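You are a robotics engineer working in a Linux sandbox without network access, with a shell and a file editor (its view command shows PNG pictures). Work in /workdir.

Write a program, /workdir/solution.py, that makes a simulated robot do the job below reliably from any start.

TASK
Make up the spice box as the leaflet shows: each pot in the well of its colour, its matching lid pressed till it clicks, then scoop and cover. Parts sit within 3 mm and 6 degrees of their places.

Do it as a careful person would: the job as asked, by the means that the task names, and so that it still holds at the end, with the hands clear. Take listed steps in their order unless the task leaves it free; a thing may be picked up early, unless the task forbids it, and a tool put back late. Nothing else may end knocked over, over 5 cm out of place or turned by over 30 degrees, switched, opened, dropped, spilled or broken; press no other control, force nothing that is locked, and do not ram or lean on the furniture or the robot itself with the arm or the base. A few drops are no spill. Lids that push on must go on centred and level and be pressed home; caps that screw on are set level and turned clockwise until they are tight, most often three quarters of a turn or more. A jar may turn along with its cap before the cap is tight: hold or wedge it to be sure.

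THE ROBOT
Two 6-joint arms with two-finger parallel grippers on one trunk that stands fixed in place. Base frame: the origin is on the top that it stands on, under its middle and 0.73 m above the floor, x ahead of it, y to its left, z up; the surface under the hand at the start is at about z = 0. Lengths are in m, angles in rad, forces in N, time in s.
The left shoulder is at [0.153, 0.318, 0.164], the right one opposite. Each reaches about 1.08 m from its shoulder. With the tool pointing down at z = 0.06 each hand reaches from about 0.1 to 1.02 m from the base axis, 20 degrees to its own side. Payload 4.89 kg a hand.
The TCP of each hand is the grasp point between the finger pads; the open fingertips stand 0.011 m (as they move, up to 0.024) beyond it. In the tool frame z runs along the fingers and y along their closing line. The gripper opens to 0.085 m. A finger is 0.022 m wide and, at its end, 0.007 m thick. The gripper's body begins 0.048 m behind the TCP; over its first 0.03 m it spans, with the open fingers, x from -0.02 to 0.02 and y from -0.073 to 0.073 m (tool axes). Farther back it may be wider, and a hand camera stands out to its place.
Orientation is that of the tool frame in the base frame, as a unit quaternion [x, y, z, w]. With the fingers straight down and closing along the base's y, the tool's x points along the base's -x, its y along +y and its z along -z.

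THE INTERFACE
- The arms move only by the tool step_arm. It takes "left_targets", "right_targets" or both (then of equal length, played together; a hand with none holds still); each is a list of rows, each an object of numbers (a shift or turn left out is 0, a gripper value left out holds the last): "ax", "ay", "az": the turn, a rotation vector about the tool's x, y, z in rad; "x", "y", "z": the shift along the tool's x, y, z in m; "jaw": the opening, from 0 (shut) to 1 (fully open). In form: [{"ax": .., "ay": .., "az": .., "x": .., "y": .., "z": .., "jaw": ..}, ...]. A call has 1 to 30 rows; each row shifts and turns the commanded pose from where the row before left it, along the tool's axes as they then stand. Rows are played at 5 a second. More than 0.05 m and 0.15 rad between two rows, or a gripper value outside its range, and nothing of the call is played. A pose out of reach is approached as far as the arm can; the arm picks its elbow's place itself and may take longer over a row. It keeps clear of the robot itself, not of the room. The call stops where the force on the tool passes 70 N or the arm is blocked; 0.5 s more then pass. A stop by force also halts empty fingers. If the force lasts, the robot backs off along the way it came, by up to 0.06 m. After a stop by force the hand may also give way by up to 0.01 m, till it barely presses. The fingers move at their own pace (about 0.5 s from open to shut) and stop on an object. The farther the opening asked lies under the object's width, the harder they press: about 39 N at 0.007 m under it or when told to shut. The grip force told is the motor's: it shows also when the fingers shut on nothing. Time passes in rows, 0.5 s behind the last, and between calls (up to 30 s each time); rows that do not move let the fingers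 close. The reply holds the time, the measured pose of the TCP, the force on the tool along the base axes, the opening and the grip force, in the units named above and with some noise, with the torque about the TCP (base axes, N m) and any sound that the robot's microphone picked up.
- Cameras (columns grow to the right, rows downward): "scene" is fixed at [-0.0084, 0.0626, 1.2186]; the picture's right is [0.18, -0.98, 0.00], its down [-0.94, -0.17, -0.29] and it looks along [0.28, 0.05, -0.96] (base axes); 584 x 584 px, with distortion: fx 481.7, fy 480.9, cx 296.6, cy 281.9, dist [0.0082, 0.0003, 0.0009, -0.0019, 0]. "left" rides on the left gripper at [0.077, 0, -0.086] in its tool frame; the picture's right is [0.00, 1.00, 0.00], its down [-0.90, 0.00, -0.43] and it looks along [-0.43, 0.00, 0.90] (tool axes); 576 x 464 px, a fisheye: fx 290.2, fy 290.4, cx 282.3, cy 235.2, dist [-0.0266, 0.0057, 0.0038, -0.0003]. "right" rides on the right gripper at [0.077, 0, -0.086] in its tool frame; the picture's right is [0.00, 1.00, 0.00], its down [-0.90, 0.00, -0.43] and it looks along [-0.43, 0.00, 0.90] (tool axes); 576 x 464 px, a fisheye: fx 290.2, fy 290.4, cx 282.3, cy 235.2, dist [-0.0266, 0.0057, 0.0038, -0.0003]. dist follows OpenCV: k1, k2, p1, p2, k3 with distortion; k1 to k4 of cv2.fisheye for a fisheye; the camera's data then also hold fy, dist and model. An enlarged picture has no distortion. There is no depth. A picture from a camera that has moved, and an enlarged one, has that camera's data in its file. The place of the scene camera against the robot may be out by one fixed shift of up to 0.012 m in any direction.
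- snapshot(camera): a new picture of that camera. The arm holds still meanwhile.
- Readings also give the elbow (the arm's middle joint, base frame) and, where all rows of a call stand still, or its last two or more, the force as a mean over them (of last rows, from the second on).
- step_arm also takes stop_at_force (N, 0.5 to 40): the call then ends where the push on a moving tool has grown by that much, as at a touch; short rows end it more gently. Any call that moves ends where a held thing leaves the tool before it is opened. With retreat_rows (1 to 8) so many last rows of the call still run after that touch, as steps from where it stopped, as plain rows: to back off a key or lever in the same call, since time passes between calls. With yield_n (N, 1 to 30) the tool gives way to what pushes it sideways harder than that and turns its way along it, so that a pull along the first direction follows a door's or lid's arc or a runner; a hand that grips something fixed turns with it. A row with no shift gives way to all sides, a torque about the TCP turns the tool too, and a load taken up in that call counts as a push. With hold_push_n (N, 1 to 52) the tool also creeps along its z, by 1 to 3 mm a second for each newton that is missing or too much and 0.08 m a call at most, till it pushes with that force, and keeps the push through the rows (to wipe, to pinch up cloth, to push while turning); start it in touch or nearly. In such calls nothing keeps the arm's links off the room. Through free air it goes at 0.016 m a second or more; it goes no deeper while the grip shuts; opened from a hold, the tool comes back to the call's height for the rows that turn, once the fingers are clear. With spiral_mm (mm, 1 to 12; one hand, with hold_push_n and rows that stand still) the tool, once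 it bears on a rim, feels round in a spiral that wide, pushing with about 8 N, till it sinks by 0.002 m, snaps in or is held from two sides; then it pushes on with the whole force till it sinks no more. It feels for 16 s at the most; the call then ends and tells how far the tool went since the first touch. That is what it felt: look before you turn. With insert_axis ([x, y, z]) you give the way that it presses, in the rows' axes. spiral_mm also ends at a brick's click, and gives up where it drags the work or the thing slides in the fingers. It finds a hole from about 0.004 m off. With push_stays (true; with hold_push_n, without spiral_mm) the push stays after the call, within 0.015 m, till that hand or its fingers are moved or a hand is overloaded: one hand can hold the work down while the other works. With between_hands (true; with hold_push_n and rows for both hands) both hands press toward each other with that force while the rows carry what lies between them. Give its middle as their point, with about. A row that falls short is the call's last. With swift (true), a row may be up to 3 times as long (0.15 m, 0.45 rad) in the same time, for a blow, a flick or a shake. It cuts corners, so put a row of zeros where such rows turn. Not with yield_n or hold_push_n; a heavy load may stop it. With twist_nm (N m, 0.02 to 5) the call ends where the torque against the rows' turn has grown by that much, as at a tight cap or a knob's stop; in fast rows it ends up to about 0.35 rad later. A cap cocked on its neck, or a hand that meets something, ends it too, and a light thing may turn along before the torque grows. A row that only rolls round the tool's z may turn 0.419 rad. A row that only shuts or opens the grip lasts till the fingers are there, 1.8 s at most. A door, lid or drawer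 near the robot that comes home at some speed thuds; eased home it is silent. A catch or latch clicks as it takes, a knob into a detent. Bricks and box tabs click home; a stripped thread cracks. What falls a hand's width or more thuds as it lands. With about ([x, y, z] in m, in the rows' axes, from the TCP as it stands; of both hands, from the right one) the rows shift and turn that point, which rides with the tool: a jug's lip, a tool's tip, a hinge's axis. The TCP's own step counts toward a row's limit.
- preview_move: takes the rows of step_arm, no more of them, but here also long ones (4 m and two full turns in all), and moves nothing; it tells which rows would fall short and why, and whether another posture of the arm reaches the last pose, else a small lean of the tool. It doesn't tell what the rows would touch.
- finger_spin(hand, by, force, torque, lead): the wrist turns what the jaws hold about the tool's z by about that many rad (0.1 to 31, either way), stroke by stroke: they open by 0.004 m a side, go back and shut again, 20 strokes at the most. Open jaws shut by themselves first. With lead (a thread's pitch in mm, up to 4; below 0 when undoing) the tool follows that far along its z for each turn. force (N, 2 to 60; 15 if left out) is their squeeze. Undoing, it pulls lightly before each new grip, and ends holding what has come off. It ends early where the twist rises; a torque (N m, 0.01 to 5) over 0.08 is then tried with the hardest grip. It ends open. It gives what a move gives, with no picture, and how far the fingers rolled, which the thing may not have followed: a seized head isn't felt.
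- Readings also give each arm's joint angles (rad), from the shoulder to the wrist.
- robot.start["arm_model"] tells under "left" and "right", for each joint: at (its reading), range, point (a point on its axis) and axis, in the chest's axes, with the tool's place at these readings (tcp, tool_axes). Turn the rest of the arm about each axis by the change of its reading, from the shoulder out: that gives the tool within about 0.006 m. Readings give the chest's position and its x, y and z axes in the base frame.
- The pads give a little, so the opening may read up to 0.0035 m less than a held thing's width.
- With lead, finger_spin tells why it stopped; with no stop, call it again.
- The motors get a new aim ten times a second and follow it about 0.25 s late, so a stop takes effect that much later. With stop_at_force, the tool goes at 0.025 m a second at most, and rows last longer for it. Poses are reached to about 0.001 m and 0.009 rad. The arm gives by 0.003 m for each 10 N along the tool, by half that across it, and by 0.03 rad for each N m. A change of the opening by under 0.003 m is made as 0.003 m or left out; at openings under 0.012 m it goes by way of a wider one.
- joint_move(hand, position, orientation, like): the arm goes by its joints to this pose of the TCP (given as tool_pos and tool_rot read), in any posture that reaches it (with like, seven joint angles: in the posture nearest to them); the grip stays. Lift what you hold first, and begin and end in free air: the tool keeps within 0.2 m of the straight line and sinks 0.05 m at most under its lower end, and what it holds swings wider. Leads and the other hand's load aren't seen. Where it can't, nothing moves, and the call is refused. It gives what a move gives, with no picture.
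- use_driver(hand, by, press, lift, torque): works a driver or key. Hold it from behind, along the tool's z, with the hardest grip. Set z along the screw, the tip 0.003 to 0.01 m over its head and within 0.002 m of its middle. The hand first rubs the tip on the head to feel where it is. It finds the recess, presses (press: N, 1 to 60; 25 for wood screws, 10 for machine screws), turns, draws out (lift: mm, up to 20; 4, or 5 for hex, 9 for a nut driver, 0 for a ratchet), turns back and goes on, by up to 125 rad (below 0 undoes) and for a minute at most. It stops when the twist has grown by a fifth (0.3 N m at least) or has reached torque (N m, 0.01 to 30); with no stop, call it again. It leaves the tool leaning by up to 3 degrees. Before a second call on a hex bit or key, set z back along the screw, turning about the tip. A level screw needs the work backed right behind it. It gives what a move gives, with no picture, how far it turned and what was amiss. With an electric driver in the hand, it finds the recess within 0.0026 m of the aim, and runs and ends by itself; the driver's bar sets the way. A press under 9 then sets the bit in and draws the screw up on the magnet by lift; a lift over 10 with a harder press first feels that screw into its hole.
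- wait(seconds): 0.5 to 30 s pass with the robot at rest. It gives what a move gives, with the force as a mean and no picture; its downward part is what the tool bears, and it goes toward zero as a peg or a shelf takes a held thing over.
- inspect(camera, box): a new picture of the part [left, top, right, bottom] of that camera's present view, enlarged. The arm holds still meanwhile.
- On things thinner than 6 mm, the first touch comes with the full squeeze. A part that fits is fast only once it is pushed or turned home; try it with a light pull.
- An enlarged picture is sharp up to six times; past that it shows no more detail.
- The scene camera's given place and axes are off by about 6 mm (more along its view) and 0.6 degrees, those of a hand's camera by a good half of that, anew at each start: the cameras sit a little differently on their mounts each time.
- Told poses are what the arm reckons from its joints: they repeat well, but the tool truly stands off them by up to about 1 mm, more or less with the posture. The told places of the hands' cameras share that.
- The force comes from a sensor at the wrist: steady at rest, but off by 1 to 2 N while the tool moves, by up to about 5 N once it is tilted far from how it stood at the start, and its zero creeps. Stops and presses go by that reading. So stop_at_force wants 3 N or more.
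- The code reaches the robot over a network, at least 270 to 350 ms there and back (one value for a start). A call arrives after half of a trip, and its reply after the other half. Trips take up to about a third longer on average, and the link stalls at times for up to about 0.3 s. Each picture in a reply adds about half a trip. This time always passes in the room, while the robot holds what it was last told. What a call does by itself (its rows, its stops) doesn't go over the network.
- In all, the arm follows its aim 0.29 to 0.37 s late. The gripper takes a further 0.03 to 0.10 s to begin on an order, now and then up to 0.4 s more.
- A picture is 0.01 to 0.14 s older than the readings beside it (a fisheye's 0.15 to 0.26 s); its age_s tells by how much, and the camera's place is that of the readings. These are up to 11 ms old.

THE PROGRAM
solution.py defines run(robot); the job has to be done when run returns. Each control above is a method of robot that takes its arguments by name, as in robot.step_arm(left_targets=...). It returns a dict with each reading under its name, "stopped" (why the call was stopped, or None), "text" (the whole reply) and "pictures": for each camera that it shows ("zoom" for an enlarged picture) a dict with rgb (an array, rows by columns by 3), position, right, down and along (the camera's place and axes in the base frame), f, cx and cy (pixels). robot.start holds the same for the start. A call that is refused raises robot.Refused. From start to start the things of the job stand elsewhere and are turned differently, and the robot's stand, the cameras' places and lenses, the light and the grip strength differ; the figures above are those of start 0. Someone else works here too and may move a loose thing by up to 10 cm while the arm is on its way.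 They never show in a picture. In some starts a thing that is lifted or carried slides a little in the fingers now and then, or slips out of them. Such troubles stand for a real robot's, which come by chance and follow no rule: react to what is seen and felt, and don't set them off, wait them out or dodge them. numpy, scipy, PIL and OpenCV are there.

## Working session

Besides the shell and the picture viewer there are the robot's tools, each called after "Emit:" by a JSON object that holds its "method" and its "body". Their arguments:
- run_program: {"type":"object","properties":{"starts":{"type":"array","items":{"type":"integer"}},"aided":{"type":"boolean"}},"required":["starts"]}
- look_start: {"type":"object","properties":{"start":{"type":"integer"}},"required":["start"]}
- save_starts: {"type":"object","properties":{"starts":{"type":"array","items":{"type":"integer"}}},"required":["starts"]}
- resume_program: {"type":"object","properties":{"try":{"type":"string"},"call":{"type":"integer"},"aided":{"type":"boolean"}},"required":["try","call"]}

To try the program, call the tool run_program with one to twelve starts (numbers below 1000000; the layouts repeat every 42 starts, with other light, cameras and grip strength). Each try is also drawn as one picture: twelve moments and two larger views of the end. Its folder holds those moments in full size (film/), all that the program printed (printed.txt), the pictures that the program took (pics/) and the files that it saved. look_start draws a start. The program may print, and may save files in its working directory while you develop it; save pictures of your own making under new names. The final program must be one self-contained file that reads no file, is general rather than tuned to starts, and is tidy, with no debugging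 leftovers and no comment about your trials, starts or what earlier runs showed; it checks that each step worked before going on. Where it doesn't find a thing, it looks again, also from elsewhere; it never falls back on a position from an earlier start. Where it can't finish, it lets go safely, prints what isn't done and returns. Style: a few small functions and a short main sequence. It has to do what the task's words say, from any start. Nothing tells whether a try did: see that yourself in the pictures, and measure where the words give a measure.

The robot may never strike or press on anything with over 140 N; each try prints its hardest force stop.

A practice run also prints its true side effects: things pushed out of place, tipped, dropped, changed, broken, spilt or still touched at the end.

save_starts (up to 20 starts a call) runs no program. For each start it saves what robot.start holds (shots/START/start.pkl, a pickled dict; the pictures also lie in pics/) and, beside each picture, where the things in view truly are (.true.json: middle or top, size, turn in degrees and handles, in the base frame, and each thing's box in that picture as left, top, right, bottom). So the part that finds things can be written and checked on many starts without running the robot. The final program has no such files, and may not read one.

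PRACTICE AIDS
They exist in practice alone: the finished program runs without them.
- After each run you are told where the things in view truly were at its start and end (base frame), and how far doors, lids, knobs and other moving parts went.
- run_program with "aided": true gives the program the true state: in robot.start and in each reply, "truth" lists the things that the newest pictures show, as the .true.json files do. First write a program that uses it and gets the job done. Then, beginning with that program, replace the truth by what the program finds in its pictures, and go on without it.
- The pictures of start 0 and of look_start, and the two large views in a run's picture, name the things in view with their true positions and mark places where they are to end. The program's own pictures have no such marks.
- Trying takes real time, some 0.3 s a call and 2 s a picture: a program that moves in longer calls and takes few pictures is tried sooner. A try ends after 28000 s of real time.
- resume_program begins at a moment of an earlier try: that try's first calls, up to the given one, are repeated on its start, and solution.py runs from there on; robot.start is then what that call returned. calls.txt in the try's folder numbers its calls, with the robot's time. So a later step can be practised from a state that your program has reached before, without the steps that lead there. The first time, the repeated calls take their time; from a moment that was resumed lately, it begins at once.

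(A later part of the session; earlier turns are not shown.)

Emit:
{"method": "run_program", "body": {"starts": [20,21,22,23,24,25,26,27,28,29,30]}}

```text
start 20: the program ran to its end; ended at 911 s after 513 calls; force stops 0; side effects: none; picture: runs/027_start20/film.png
truly, at the start (base frame, m): spice box base middle [0.384, -0.062, 0.013], turned -93.0 degrees; chilli pot middle [0.387, 0.223, 0.024], turned -99.0 degrees; turmeric pot middle [0.317, 0.322, 0.024], turned -99.0 degrees; mint pot middle [0.373, 0.137, 0.024], turned -99.0 degrees; salt pot middle [0.289, 0.15, 0.024], turned -99.0 degrees; cumin pot middle [0.303, 0.236, 0.024], turned -99.0 degrees; pepper pot middle [0.401, 0.309, 0.024], turned -99.0 degrees; spice scoop middle [0.461, 0.211, 0.034], turned -99.0 degrees; spice box cover middle [0.356, -0.363, 0.05], turned -88.0 degrees; chilli lid middle [0.218, 0.25, 0.016], turned -99.0 degrees; turmeric lid middle [0.197, -0.456, 0.016], turned -88.0 degrees; mint lid middle [0.191, -0.282, 0.016], turned -88.0 degrees; salt lid middle [0.232, 0.336, 0.016], turned -99.0 degrees; cumin lid middle [0.204, 0.164, 0.016], turned -99.0 degrees; pepper lid middle [0.194, -0.369, 0.016], turned -88.0 degrees; spice box leaflet middle [0.625, -0.06, 0.133], turned -90.0 degrees
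truly, at the end (base frame, m): spice box base middle [0.384, -0.062, 0.013], turned -93.0 degrees; chilli pot middle [0.382, -0.129, 0.028], turned -172.0 degrees; turmeric pot middle [0.442, -0.099, 0.028], turned -109.0 degrees; mint pot middle [0.444, -0.03, 0.028], turned -58.0 degrees; salt pot middle [0.388, 0.004, 0.028], turned -64.0 degrees; cumin pot middle [0.329, -0.027, 0.028], turned -114.0 degrees; pepper pot middle [0.325, -0.092, 0.028], turned -144.0 degrees; spice scoop middle [0.385, -0.061, 0.038], turned -128.0 degrees; spice box cover middle [0.384, -0.061, 0.054], turned -51.0 degrees; chilli lid middle [0.382, -0.129, 0.055], turned -23.0 degrees; turmeric lid middle [0.442, -0.099, 0.054], turned 19.0 degrees; mint lid middle [0.444, -0.03, 0.055], turned -21.0 degrees; salt lid middle [0.388, 0.004, 0.055], turned 145.0 degrees; cumin lid middle [0.329, -0.027, 0.054], turned -97.0 degrees; pepper lid middle [0.325, -0.092, 0.055], turned 46.0 degrees; spice cover tray middle [0.315, -0.365, 0.006], turned -88.0 degrees
the mint pot is not where it was
The spice box is made up.

start 21: the program ran to its end; ended at 937 s after 501 calls; force stops 0; side effects: none; picture: runs/027_start21/film.png
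truly, at the start (base frame, m): spice box base middle [0.344, -0.131, 0.013], turned -89.0 degrees; chilli pot middle [0.401, 0.178, 0.024], turned -92.0 degrees; turmeric pot middle [0.319, 0.268, 0.024], turned -92.0 degrees; mint pot middle [0.398, 0.091, 0.024], turned -92.0 degrees; salt pot middle [0.313, 0.094, 0.024], turned -92.0 degrees; cumin pot middle [0.316, 0.181, 0.024], turned -92.0 degrees; pepper pot middle [0.404, 0.264, 0.024], turned -92.0 degrees; spice scoop middle [0.476, 0.175, 0.034], turned -92.0 degrees; spice box cover middle [0.355, -0.403, 0.05], turned -88.0 degrees; chilli lid middle [0.23, 0.184, 0.016], turned -92.0 degrees; turmeric lid middle [0.197, -0.497, 0.016], turned -88.0 degrees; mint lid middle [0.19, -0.323, 0.016], turned -88.0 degrees; salt lid middle [0.233, 0.271, 0.016], turned -92.0 degrees; cumin lid middle [0.227, 0.097, 0.016], turned -92.0 degrees; pepper lid middle [0.194, -0.41, 0.016], turned -88.0 degrees; spice box leaflet middle [0.625, -0.11, 0.133], turned -90.0 degrees
truly, at the end (base frame, m): spice box base middle [0.344, -0.131, 0.013], turned -89.0 degrees; chilli pot middle [0.346, -0.199, 0.028], turned -167.0 degrees; turmeric pot middle [0.403, -0.164, 0.028], turned -121.0 degrees; mint pot middle [0.403, -0.097, 0.028], turned -104.0 degrees; salt pot middle [0.343, -0.065, 0.028], turned -47.0 degrees; cumin pot middle [0.286, -0.098, 0.028], turned -116.0 degrees; pepper pot middle [0.288, -0.165, 0.028], turned -136.0 degrees; spice scoop middle [0.345, -0.13, 0.038], turned -125.0 degrees; spice box cover middle [0.344, -0.131, 0.054], turned -51.0 degrees; chilli lid middle [0.346, -0.199, 0.054], turned -102.0 degrees; turmeric lid middle [0.403, -0.164, 0.055], turned -150.0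 degrees; mint lid middle [0.403, -0.097, 0.054], turned -36.0 degrees; salt lid middle [0.343, -0.065, 0.054], turned 159.0 degrees; cumin lid middle [0.286, -0.098, 0.054], turned -96.0 degrees; pepper lid middle [0.288, -0.165, 0.054], turned -134.0 degrees; spice cover tray middle [0.315, -0.405, 0.006], turned -88.0 degrees
the cover is not where it was
The spice box is made up.

start 22: the program ran to its end; ended at 901 s after 494 calls; force stops 0; side effects: none; picture: runs/027_start22/film.png
truly, at the start (base frame, m): spice box base middle [0.369, -0.137, 0.013], turned -99.0 degrees; chilli pot middle [0.39, 0.175, 0.024], turned -91.0 degrees; turmeric pot middle [0.307, 0.264, 0.024], turned -91.0 degrees; mint pot middle [0.388, 0.088, 0.024], turned -91.0 degrees; salt pot middle [0.303, 0.09, 0.024], turned -91.0 degrees; cumin pot middle [0.305, 0.177, 0.024], turned -91.0 degrees; pepper pot middle [0.392, 0.262, 0.024], turned -91.0 degrees; spice scoop middle [0.465, 0.173, 0.034], turned -91.0 degrees; spice box cover middle [0.352, -0.42, 0.05], turned -87.0 degrees; chilli lid middle [0.219, 0.179, 0.016], turned -91.0 degrees; turmeric lid middle [0.195, -0.515, 0.016], turned -87.0 degrees; mint lid middle [0.186, -0.342, 0.016], turned -87.0 degrees; salt lid middle [0.221, 0.266, 0.016], turned -91.0 degrees; cumin lid middle [0.217, 0.092, 0.016], turned -91.0 degrees; pepper lid middle [0.191, -0.429, 0.016], turned -87.0 degrees; spice box leaflet middle [0.629, -0.124, 0.133], turned -92.0 degrees
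truly, at the end (base frame, m): spice box base middle [0.369, -0.137, 0.013], turned -99.0 degrees; chilli pot middle [0.36, -0.205, 0.028], turned -75.0 degrees; turmeric pot middle [0.422, -0.179, 0.028], turned -118.0 degrees; mint pot middle [0.432, -0.112, 0.028], turned -101.0 degrees; salt pot middle [0.38, -0.072, 0.028], turned -57.0 degrees; cumin pot middle [0.317, -0.097, 0.028], turned -111.0 degrees; pepper pot middle [0.308, -0.162, 0.028], turned -133.0 degrees; spice scoop middle [0.369, -0.136, 0.038], turned -121.0 degrees; spice box cover middle [0.369, -0.136, 0.054], turned -44.0 degrees; chilli lid middle [0.359, -0.205, 0.055], turned -99.0 degrees; turmeric lid middle [0.422, -0.179, 0.054], turned 27.0 degrees; mint lid middle [0.432, -0.112, 0.055], turned -35.0 degrees; salt lid middle [0.38, -0.072, 0.055], turned 165.0 degrees; cumin lid middle [0.317, -0.097, 0.055], turned -91.0 degrees; pepper lid middle [0.308, -0.162, 0.055], turned -134.0 degrees; spice cover tray middle [0.311, -0.422, 0.006], turned -87.0 degrees
the fingers met something on their way to the turmeric lid
The spice box is made up.

start 23: the program ran to its end; ended at 878 s after 471 calls; force stops 0; side effects: none; picture: runs/027_start23/film.png
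truly, at the start (base frame, m): spice box base middle [0.366, -0.038, 0.013], turned -91.0 degrees; chilli pot middle [0.397, 0.234, 0.024], turned -89.0 degrees; turmeric pot middle [0.309, 0.319, 0.024], turned -89.0 degrees; mint pot middle [0.399, 0.147, 0.024], turned -89.0 degrees; salt pot middle [0.314, 0.145, 0.024], turned -89.0 degrees; cumin pot middle [0.312, 0.232, 0.024], turned -89.0 degrees; pepper pot middle [0.394, 0.321, 0.024], turned -89.0 degrees; spice scoop middle [0.472, 0.236, 0.034], turned -89.0 degrees; spice box cover middle [0.38, -0.372, 0.05], turned -83.0 degrees; chilli lid middle [0.226, 0.23, 0.016], turned -89.0 degrees; turmeric lid middle [0.23, -0.478, 0.016], turned -83.0 degrees; mint lid middle [0.208, -0.305, 0.016], turned -83.0 degrees; salt lid middle [0.223, 0.317, 0.016], turned -89.0 degrees; cumin lid middle [0.228, 0.143, 0.016], turned -89.0 degrees; pepper lid middle [0.219, -0.392, 0.016], turned -83.0 degrees; spice box leaflet middle [0.626, -0.05, 0.133], turned -91.0 degrees
truly, at the end (base frame, m): spice box base middle [0.367, -0.039, 0.013], turned -91.0 degrees; chilli pot middle [0.366, -0.106, 0.028], turned -172.0 degrees; turmeric pot middle [0.424, -0.073, 0.028], turned -112.0 degrees; mint pot middle [0.426, -0.006, 0.028], turned -99.0 degrees; salt pot middle [0.369, 0.028, 0.028], turned -47.0 degrees; cumin pot middle [0.31, -0.005, 0.028], turned -112.0 degrees; pepper pot middle [0.309, -0.07, 0.028], turned -135.0 degrees; spice scoop middle [0.367, -0.038, 0.038], turned -122.0 degrees; spice box cover middle [0.366, -0.039, 0.054], turned -40.0 degrees; chilli lid middle [0.366, -0.106, 0.054], turned -99.0 degrees; turmeric lid middle [0.424, -0.073, 0.054], turned 32.0 degrees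; mint lid middle [0.426, -0.006, 0.054], turned 48.0 degrees; salt lid middle [0.369, 0.028, 0.054], turned -18.0 degrees; cumin lid middle [0.31, -0.005, 0.054], turned -90.0 degrees; pepper lid middle [0.309, -0.07, 0.054], turned -128.0 degrees; spice cover tray middle [0.339, -0.377, 0.006], turned -83.0 degrees
The spice box is made up.

start 24: the program ran to its end; ended at 849 s after 467 calls; force stops 0; side effects: none; picture: runs/027_start24/film.png
truly, at the start (base frame, m): spice box base middle [0.362, -0.032, 0.013], turned -93.0 degrees; chilli pot middle [0.403, 0.247, 0.024], turned -89.0 degrees; turmeric pot middle [0.316, 0.332, 0.024], turned -89.0 degrees; mint pot middle [0.405, 0.16, 0.024], turned -89.0 degrees; salt pot middle [0.32, 0.158, 0.024], turned -89.0 degrees; cumin pot middle [0.318, 0.245, 0.024], turned -89.0 degrees; pepper pot middle [0.401, 0.334, 0.024], turned -89.0 degrees; spice scoop middle [0.478, 0.248, 0.034], turned -89.0 degrees; spice box cover middle [0.366, -0.377, 0.05], turned -92.0 degrees; chilli lid middle [0.232, 0.243, 0.016], turned -89.0 degrees; turmeric lid middle [0.202, -0.459, 0.016], turned -92.0 degrees; mint lid middle [0.207, -0.285, 0.016], turned -92.0 degrees; salt lid middle [0.23, 0.33, 0.016], turned -89.0 degrees; cumin lid middle [0.234, 0.156, 0.016], turned -89.0 degrees; pepper lid middle [0.205, -0.372, 0.016], turned -92.0 degrees; spice box leaflet middle [0.625, -0.06, 0.133], turned -90.0 degrees
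truly, at the end (base frame, m): spice box base middle [0.362, -0.032, 0.013], turned -93.0 degrees; chilli pot middle [0.359, -0.099, 0.028], turned -167.0 degrees; turmeric pot middle [0.419, -0.068, 0.028], turned -108.0 degrees; mint pot middle [0.422, -0.001, 0.028], turned -100.0 degrees; salt pot middle [0.367, 0.035, 0.028], turned -58.0 degrees; cumin pot middle [0.307, 0.004, 0.028], turned -114.0 degrees; pepper pot middle [0.303, -0.061, 0.028], turned -138.0 degrees; spice scoop middle [0.362, -0.031, 0.038], turned -126.0 degrees; spice box cover middle [0.362, -0.031, 0.054], turned -48.0 degrees; chilli lid middle [0.359, -0.099, 0.054], turned 167.0 degrees; turmeric lid middle [0.419, -0.068, 0.054], turned 35.0 degrees; mint lid middle [0.422, -0.001, 0.054], turned -32.0 degrees; salt lid middle [0.367, 0.035, 0.054], turned 158.0 degrees; cumin lid middle [0.307, 0.004, 0.054], turned -92.0 degrees; pepper lid middle [0.303, -0.061, 0.054], turned -129.0 degrees; spice cover tray middle [0.325, -0.376, 0.006], turned -92.0 degrees
The spice box is made up.

start 25: the program ran to its end; ended at 1079 s after 593 calls; force stops 0; side effects: none; picture: runs/027_start25/film.png
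truly, at the start (base frame, m): spice box base middle [0.378, -0.071, 0.013], turned -87.0 degrees; chilli pot middle [0.399, 0.226, 0.024], turned -87.0 degrees; turmeric pot middle [0.309, 0.308, 0.024], turned -87.0 degrees; mint pot middle [0.404, 0.139, 0.024], turned -87.0 degrees; salt pot middle [0.319, 0.134, 0.024], turned -87.0 degrees; cumin pot middle [0.314, 0.221, 0.024], turned -87.0 degrees; pepper pot middle [0.394, 0.313, 0.024], turned -87.0 degrees; spice scoop middle [0.473, 0.23, 0.034], turned -87.0 degrees; spice box cover middle [0.366, -0.372, 0.05], turned -92.0 degrees; chilli lid middle [0.228, 0.216, 0.016], turned -87.0 degrees; turmeric lid middle [0.201, -0.452, 0.016], turned -92.0 degrees; mint lid middle [0.208, -0.278, 0.016], turned -92.0 degrees; salt lid middle [0.223, 0.303, 0.016], turned -87.0 degrees; cumin lid middle [0.233, 0.129, 0.016], turned -87.0 degrees; pepper lid middle [0.205, -0.365, 0.016], turned -92.0 degrees; spice box leaflet middle [0.628, -0.025, 0.133], turned -91.0 degrees
truly, at the end (base frame, m): spice box base middle [0.379, -0.072, 0.013], turned -87.0 degrees; chilli pot middle [0.383, -0.139, 0.028], turned -169.0 degrees; turmeric pot middle [0.439, -0.102, 0.028], turned -109.0 degrees; mint pot middle [0.435, -0.034, 0.028], turned -98.0 degrees; salt pot middle [0.376, -0.006, 0.028], turned -47.0 degrees; cumin pot middle [0.32, -0.042, 0.028], turned -117.0 degrees; pepper pot middle [0.323, -0.107, 0.028], turned -133.0 degrees; spice scoop middle [0.379, -0.071, 0.038], turned -119.0 degrees; spice box cover middle [0.379, -0.071, 0.054], turned -54.0 degrees; chilli lid middle [0.383, -0.139, 0.054], turned -95.0 degrees; turmeric lid middle [0.439, -0.102, 0.054], turned 28.0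 degrees; mint lid middle [0.435, -0.034, 0.054], turned -23.0 degrees; salt lid middle [0.376, -0.006, 0.054], turned 165.0 degrees; cumin lid middle [0.32, -0.042, 0.054], turned -88.0 degrees; pepper lid middle [0.323, -0.107, 0.054], turned 130.0 degrees; spice cover tray middle [0.325, -0.37, 0.006], turned -92.0 degrees
the pepper pot has left the fingers
the cumin pot has left the fingers
the fingers met something on their way to the pepper lid
The spice box is made up.

start 26: the program ran to its end; ended at 886 s after 488 calls; force stops 0; side effects: none; picture: runs/027_start26/film.png
truly, at the start (base frame, m): spice box base middle [0.341, -0.124, 0.013], turned -77.0 degrees; chilli pot middle [0.397, 0.192, 0.024], turned -89.0 degrees; turmeric pot middle [0.31, 0.277, 0.024], turned -89.0 degrees; mint pot middle [0.399, 0.105, 0.024], turned -89.0 degrees; salt pot middle [0.314, 0.103, 0.024], turned -89.0 degrees; cumin pot middle [0.312, 0.19, 0.024], turned -89.0 degrees; pepper pot middle [0.395, 0.279, 0.024], turned -89.0 degrees; spice scoop middle [0.472, 0.194, 0.034], turned -89.0 degrees; spice box cover middle [0.372, -0.413, 0.05], turned -90.0 degrees; chilli lid middle [0.226, 0.189, 0.016], turned -89.0 degrees; turmeric lid middle [0.21, -0.5, 0.016], turned -90.0 degrees; mint lid middle [0.21, -0.326, 0.016], turned -90.0 degrees; salt lid middle [0.225, 0.276, 0.016], turned -89.0 degrees; cumin lid middle [0.228, 0.102, 0.016], turned -89.0 degrees; pepper lid middle [0.21, -0.413, 0.016], turned -90.0 degrees; spice box leaflet middle [0.625, -0.11, 0.133], turned -90.0 degrees
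truly, at the end (base frame, m): spice box base middle [0.342, -0.124, 0.013], turned -77.0 degrees; chilli pot middle [0.358, -0.189, 0.028], turned -156.0 degrees; turmeric pot middle [0.406, -0.144, 0.028], turned -117.0 degrees; mint pot middle [0.391, -0.077, 0.028], turned -102.0 degrees; salt pot middle [0.326, -0.06, 0.028], turned -31.0 degrees; cumin pot middle [0.278, -0.105, 0.028], turned -115.0 degrees; pepper pot middle [0.294, -0.169, 0.028], turned -119.0 degrees; spice scoop middle [0.342, -0.125, 0.038], turned -136.0 degrees; spice box cover middle [0.342, -0.124, 0.054], turned -46.0 degrees; chilli lid middle [0.358, -0.189, 0.055], turned -99.0 degrees; turmeric lid middle [0.406, -0.144, 0.055], turned 33.0 degrees; mint lid middle [0.39, -0.077, 0.055], turned 52.0 degrees; salt lid middle [0.326, -0.06, 0.054], turned 162.0 degrees; cumin lid middle [0.278, -0.105, 0.054], turned -97.0 degrees; pepper lid middle [0.294, -0.17, 0.055], turned -135.0 degrees; spice cover tray middle [0.331, -0.413, 0.006], turned -90.0 degrees
The spice box is made up.

start 27: the program ran to its end; ended at 900 s after 507 calls; force stops 0; side effects: none; picture: runs/027_start27/film.png
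truly, at the start (base frame, m): spice box base middle [0.36, -0.063, 0.013], turned -97.0 degrees; chilli pot middle [0.39, 0.22, 0.024], turned -90.0 degrees; turmeric pot middle [0.305, 0.307, 0.024], turned -90.0 degrees; mint pot middle [0.39, 0.133, 0.024], turned -90.0 degrees; salt pot middle [0.305, 0.133, 0.024], turned -90.0 degrees; cumin pot middle [0.305, 0.22, 0.024], turned -90.0 degrees; pepper pot middle [0.39, 0.307, 0.024], turned -90.0 degrees; spice scoop middle [0.465, 0.22, 0.034], turned -90.0 degrees; spice box cover middle [0.384, -0.341, 0.05], turned -89.0 degrees; chilli lid middle [0.219, 0.22, 0.016], turned -90.0 degrees; turmeric lid middle [0.224, -0.431, 0.016], turned -89.0 degrees; mint lid middle [0.221, -0.257, 0.016], turned -89.0 degrees; salt lid middle [0.219, 0.307, 0.016], turned -90.0 degrees; cumin lid middle [0.219, 0.133, 0.016], turned -90.0 degrees; pepper lid middle [0.222, -0.344, 0.016], turned -89.0 degrees; spice box leaflet middle [0.62, -0.057, 0.133], turned -88.0 degrees
truly, at the end (base frame, m): spice box base middle [0.361, -0.063, 0.013], turned -96.0 degrees; chilli pot middle [0.354, -0.13, 0.028], turned -75.0 degrees; turmeric pot middle [0.415, -0.102, 0.028], turned -111.0 degrees; mint pot middle [0.423, -0.035, 0.028], turned -100.0 degrees; salt pot middle [0.368, 0.003, 0.028], turned -56.0 degrees; cumin pot middle [0.308, -0.023, 0.028], turned -112.0 degrees; pepper pot middle [0.3, -0.089, 0.028], turned -136.0 degrees; spice scoop middle [0.36, -0.063, 0.038], turned -122.0 degrees; spice box cover middle [0.36, -0.063, 0.054], turned -53.0 degrees; chilli lid middle [0.354, -0.13, 0.054], turned -100.0 degrees; turmeric lid middle [0.415, -0.102, 0.054], turned 39.0 degrees; mint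 lid middle [0.423, -0.035, 0.054], turned 152.0 degrees; salt lid middle [0.368, 0.003, 0.054], turned 162.0 degrees; cumin lid middle [0.308, -0.023, 0.054], turned -90.0 degrees; pepper lid middle [0.3, -0.089, 0.054], turned -135.0 degrees; spice cover tray middle [0.343, -0.342, 0.006], turned -89.0 degrees
the turmeric pot has left the fingers
The spice box is made up.

start 28: the program ran to its end; ended at 887 s after 494 calls; force stops 0; side effects: none; picture: runs/027_start28/film.png
truly, at the start (base frame, m): spice box base middle [0.365, -0.055, 0.013], turned -86.0 degrees; chilli pot middle [0.397, 0.234, 0.024], turned -90.0 degrees; turmeric pot middle [0.311, 0.321, 0.024], turned -90.0 degrees; mint pot middle [0.398, 0.147, 0.024], turned -90.0 degrees; salt pot middle [0.313, 0.147, 0.024], turned -90.0 degrees; cumin pot middle [0.312, 0.234, 0.024], turned -90.0 degrees; pepper pot middle [0.396, 0.321, 0.024], turned -90.0 degrees; spice scoop middle [0.472, 0.235, 0.034], turned -90.0 degrees; spice box cover middle [0.367, -0.37, 0.05], turned -80.0 degrees; chilli lid middle [0.226, 0.233, 0.016], turned -90.0 degrees; turmeric lid middle [0.221, -0.483, 0.016], turned -80.0 degrees; mint lid middle [0.192, -0.311, 0.016], turned -80.0 degrees; salt lid middle [0.225, 0.32, 0.016], turned -90.0 degrees; cumin lid middle [0.227, 0.146, 0.016], turned -90.0 degrees; pepper lid middle [0.207, -0.397, 0.016], turned -80.0 degrees; spice box leaflet middle [0.623, -0.074, 0.133], turned -90.0 degrees
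truly, at the end (base frame, m): spice box base middle [0.366, -0.055, 0.013], turned -86.0 degrees; chilli pot middle [0.371, -0.122, 0.028], turned -166.0 degrees; turmeric pot middle [0.426, -0.084, 0.028], turned -114.0 degrees; mint pot middle [0.422, -0.017, 0.028], turned -101.0 degrees; salt pot middle [0.362, 0.012, 0.028], turned -43.0 degrees; cumin pot middle [0.306, -0.026, 0.028], turned -115.0 degrees; pepper pot middle [0.31, -0.091, 0.028], turned -126.0 degrees; spice scoop middle [0.366, -0.055, 0.038], turned -123.0 degrees; spice box cover middle [0.366, -0.055, 0.054], turned -40.0 degrees; chilli lid middle [0.371, -0.121, 0.055], turned -102.0 degrees; turmeric lid middle [0.426, -0.084, 0.054], turned 35.0 degrees; mint lid middle [0.422, -0.017, 0.054], turned 49.0 degrees; salt lid middle [0.362, 0.012, 0.054], turned 158.0 degrees; cumin lid middle [0.306, -0.026, 0.054], turned -93.0 degrees; pepper lid middle [0.31, -0.091, 0.054], turned -126.0 degrees; spice cover tray middle [0.326, -0.377, 0.006], turned -80.0 degrees
the pepper pot is not where it was
The spice box is made up.

start 29: the program ran to its end; ended at 921 s after 506 calls; force stops 0; side effects: none; picture: runs/027_start29/film.png
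truly, at the start (base frame, m): spice box base middle [0.375, -0.072, 0.013], turned -96.0 degrees; chilli pot middle [0.391, 0.23, 0.024], turned -88.0 degrees; turmeric pot middle [0.304, 0.314, 0.024], turned -88.0 degrees; mint pot middle [0.394, 0.143, 0.024], turned -88.0 degrees; salt pot middle [0.309, 0.14, 0.024], turned -88.0 degrees; cumin pot middle [0.306, 0.227, 0.024], turned -88.0 degrees; pepper pot middle [0.388, 0.317, 0.024], turned -88.0 degrees; spice scoop middle [0.466, 0.232, 0.034], turned -88.0 degrees; spice box cover middle [0.382, -0.354, 0.05], turned -92.0 degrees; chilli lid middle [0.22, 0.225, 0.016], turned -88.0 degrees; turmeric lid middle [0.217, -0.434, 0.016], turned -92.0 degrees; mint lid middle [0.224, -0.261, 0.016], turned -92.0 degrees; salt lid middle [0.218, 0.312, 0.016], turned -88.0 degrees; cumin lid middle [0.223, 0.138, 0.016], turned -88.0 degrees; pepper lid middle [0.22, -0.348, 0.016], turned -92.0 degrees; spice box leaflet middle [0.628, -0.056, 0.133], turned -89.0 degrees
truly, at the end (base frame, m): spice box base middle [0.376, -0.072, 0.013], turned -96.0 degrees; chilli pot middle [0.37, -0.14, 0.028], turned -74.0 degrees; turmeric pot middle [0.432, -0.111, 0.028], turned -113.0 degrees; mint pot middle [0.438, -0.044, 0.028], turned -100.0 degrees; salt pot middle [0.384, -0.007, 0.028], turned -55.0 degrees; cumin pot middle [0.323, -0.034, 0.028], turned -84.0 degrees; pepper pot middle [0.316, -0.099, 0.028], turned -134.0 degrees; spice scoop middle [0.376, -0.072, 0.038], turned -121.0 degrees; spice box cover middle [0.377, -0.072, 0.054], turned -53.0 degrees; chilli lid middle [0.37, -0.14, 0.054], turned -99.0 degrees; turmeric lid middle [0.432, -0.111, 0.054], turned 34.0 degrees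; mint lid middle [0.438, -0.044, 0.054], turned 148.0 degrees; salt lid middle [0.384, -0.007, 0.054], turned -18.0 degrees; cumin lid middle [0.323, -0.034, 0.054], turned -89.0 degrees; pepper lid middle [0.316, -0.099, 0.054], turned -133.0 degrees; spice cover tray middle [0.341, -0.353, 0.006], turned -92.0 degrees
the cumin pot is not where it was
The spice box is made up.

start 30: the program ran to its end; ended at 824 s after 448 calls; force stops 0; side effects: none; picture: runs/027_start30/film.png
truly, at the start (base frame, m): spice box base middle [0.363, -0.058, 0.013], turned -80.0 degrees; chilli pot middle [0.388, 0.233, 0.024], turned -87.0 degrees; turmeric pot middle [0.299, 0.316, 0.024], turned -87.0 degrees; mint pot middle [0.392, 0.146, 0.024], turned -87.0 degrees; salt pot middle [0.307, 0.142, 0.024], turned -87.0 degrees; cumin pot middle [0.303, 0.229, 0.024], turned -87.0 degrees; pepper pot middle [0.384, 0.32, 0.024], turned -87.0 degrees; spice scoop middle [0.463, 0.236, 0.034], turned -87.0 degrees; spice box cover middle [0.373, -0.348, 0.05], turned -94.0 degrees; chilli lid middle [0.217, 0.225, 0.016], turned -87.0 degrees; turmeric lid middle [0.206, -0.425, 0.016], turned -94.0 degrees; mint lid middle [0.217, -0.251, 0.016], turned -94.0 degrees; salt lid middle [0.213, 0.312, 0.016], turned -87.0 degrees; cumin lid middle [0.221, 0.138, 0.016], turned -87.0 degrees; pepper lid middle [0.212, -0.338, 0.016], turned -94.0 degrees; spice box leaflet middle [0.63, -0.071, 0.133], turned -89.0 degrees
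truly, at the end (base frame, m): spice box base middle [0.364, -0.058, 0.013], turned -80.0 degrees; chilli pot middle [0.376, -0.124, 0.028], turned -161.0 degrees; turmeric pot middle [0.427, -0.081, 0.028], turned -110.0 degrees; mint pot middle [0.416, -0.014, 0.028], turned -99.0 degrees; salt pot middle [0.353, 0.007, 0.028], turned -34.0 degrees; cumin pot middle [0.301, -0.036, 0.028], turned -112.0 degrees; pepper pot middle [0.313, -0.1, 0.028], turned -127.0 degrees; spice scoop middle [0.364, -0.057, 0.038], turned -121.0 degrees; spice box cover middle [0.365, -0.058, 0.054], turned -57.0 degrees; chilli lid middle [0.376, -0.124, 0.054], turned -96.0 degrees; turmeric lid middle [0.427, -0.081, 0.054], turned 33.0 degrees; mint lid middle [0.416, -0.014, 0.055], turned 155.0 degrees; salt lid middle [0.353, 0.007, 0.054], turned 163.0 degrees; cumin lid middle [0.301, -0.036, 0.054], turned -90.0 degrees; pepper lid middle [0.313, -0.1, 0.054], turned -138.0 degrees; spice cover tray middle [0.332, -0.346, 0.006], turned -94.0 degrees
The spice box is made up.
```

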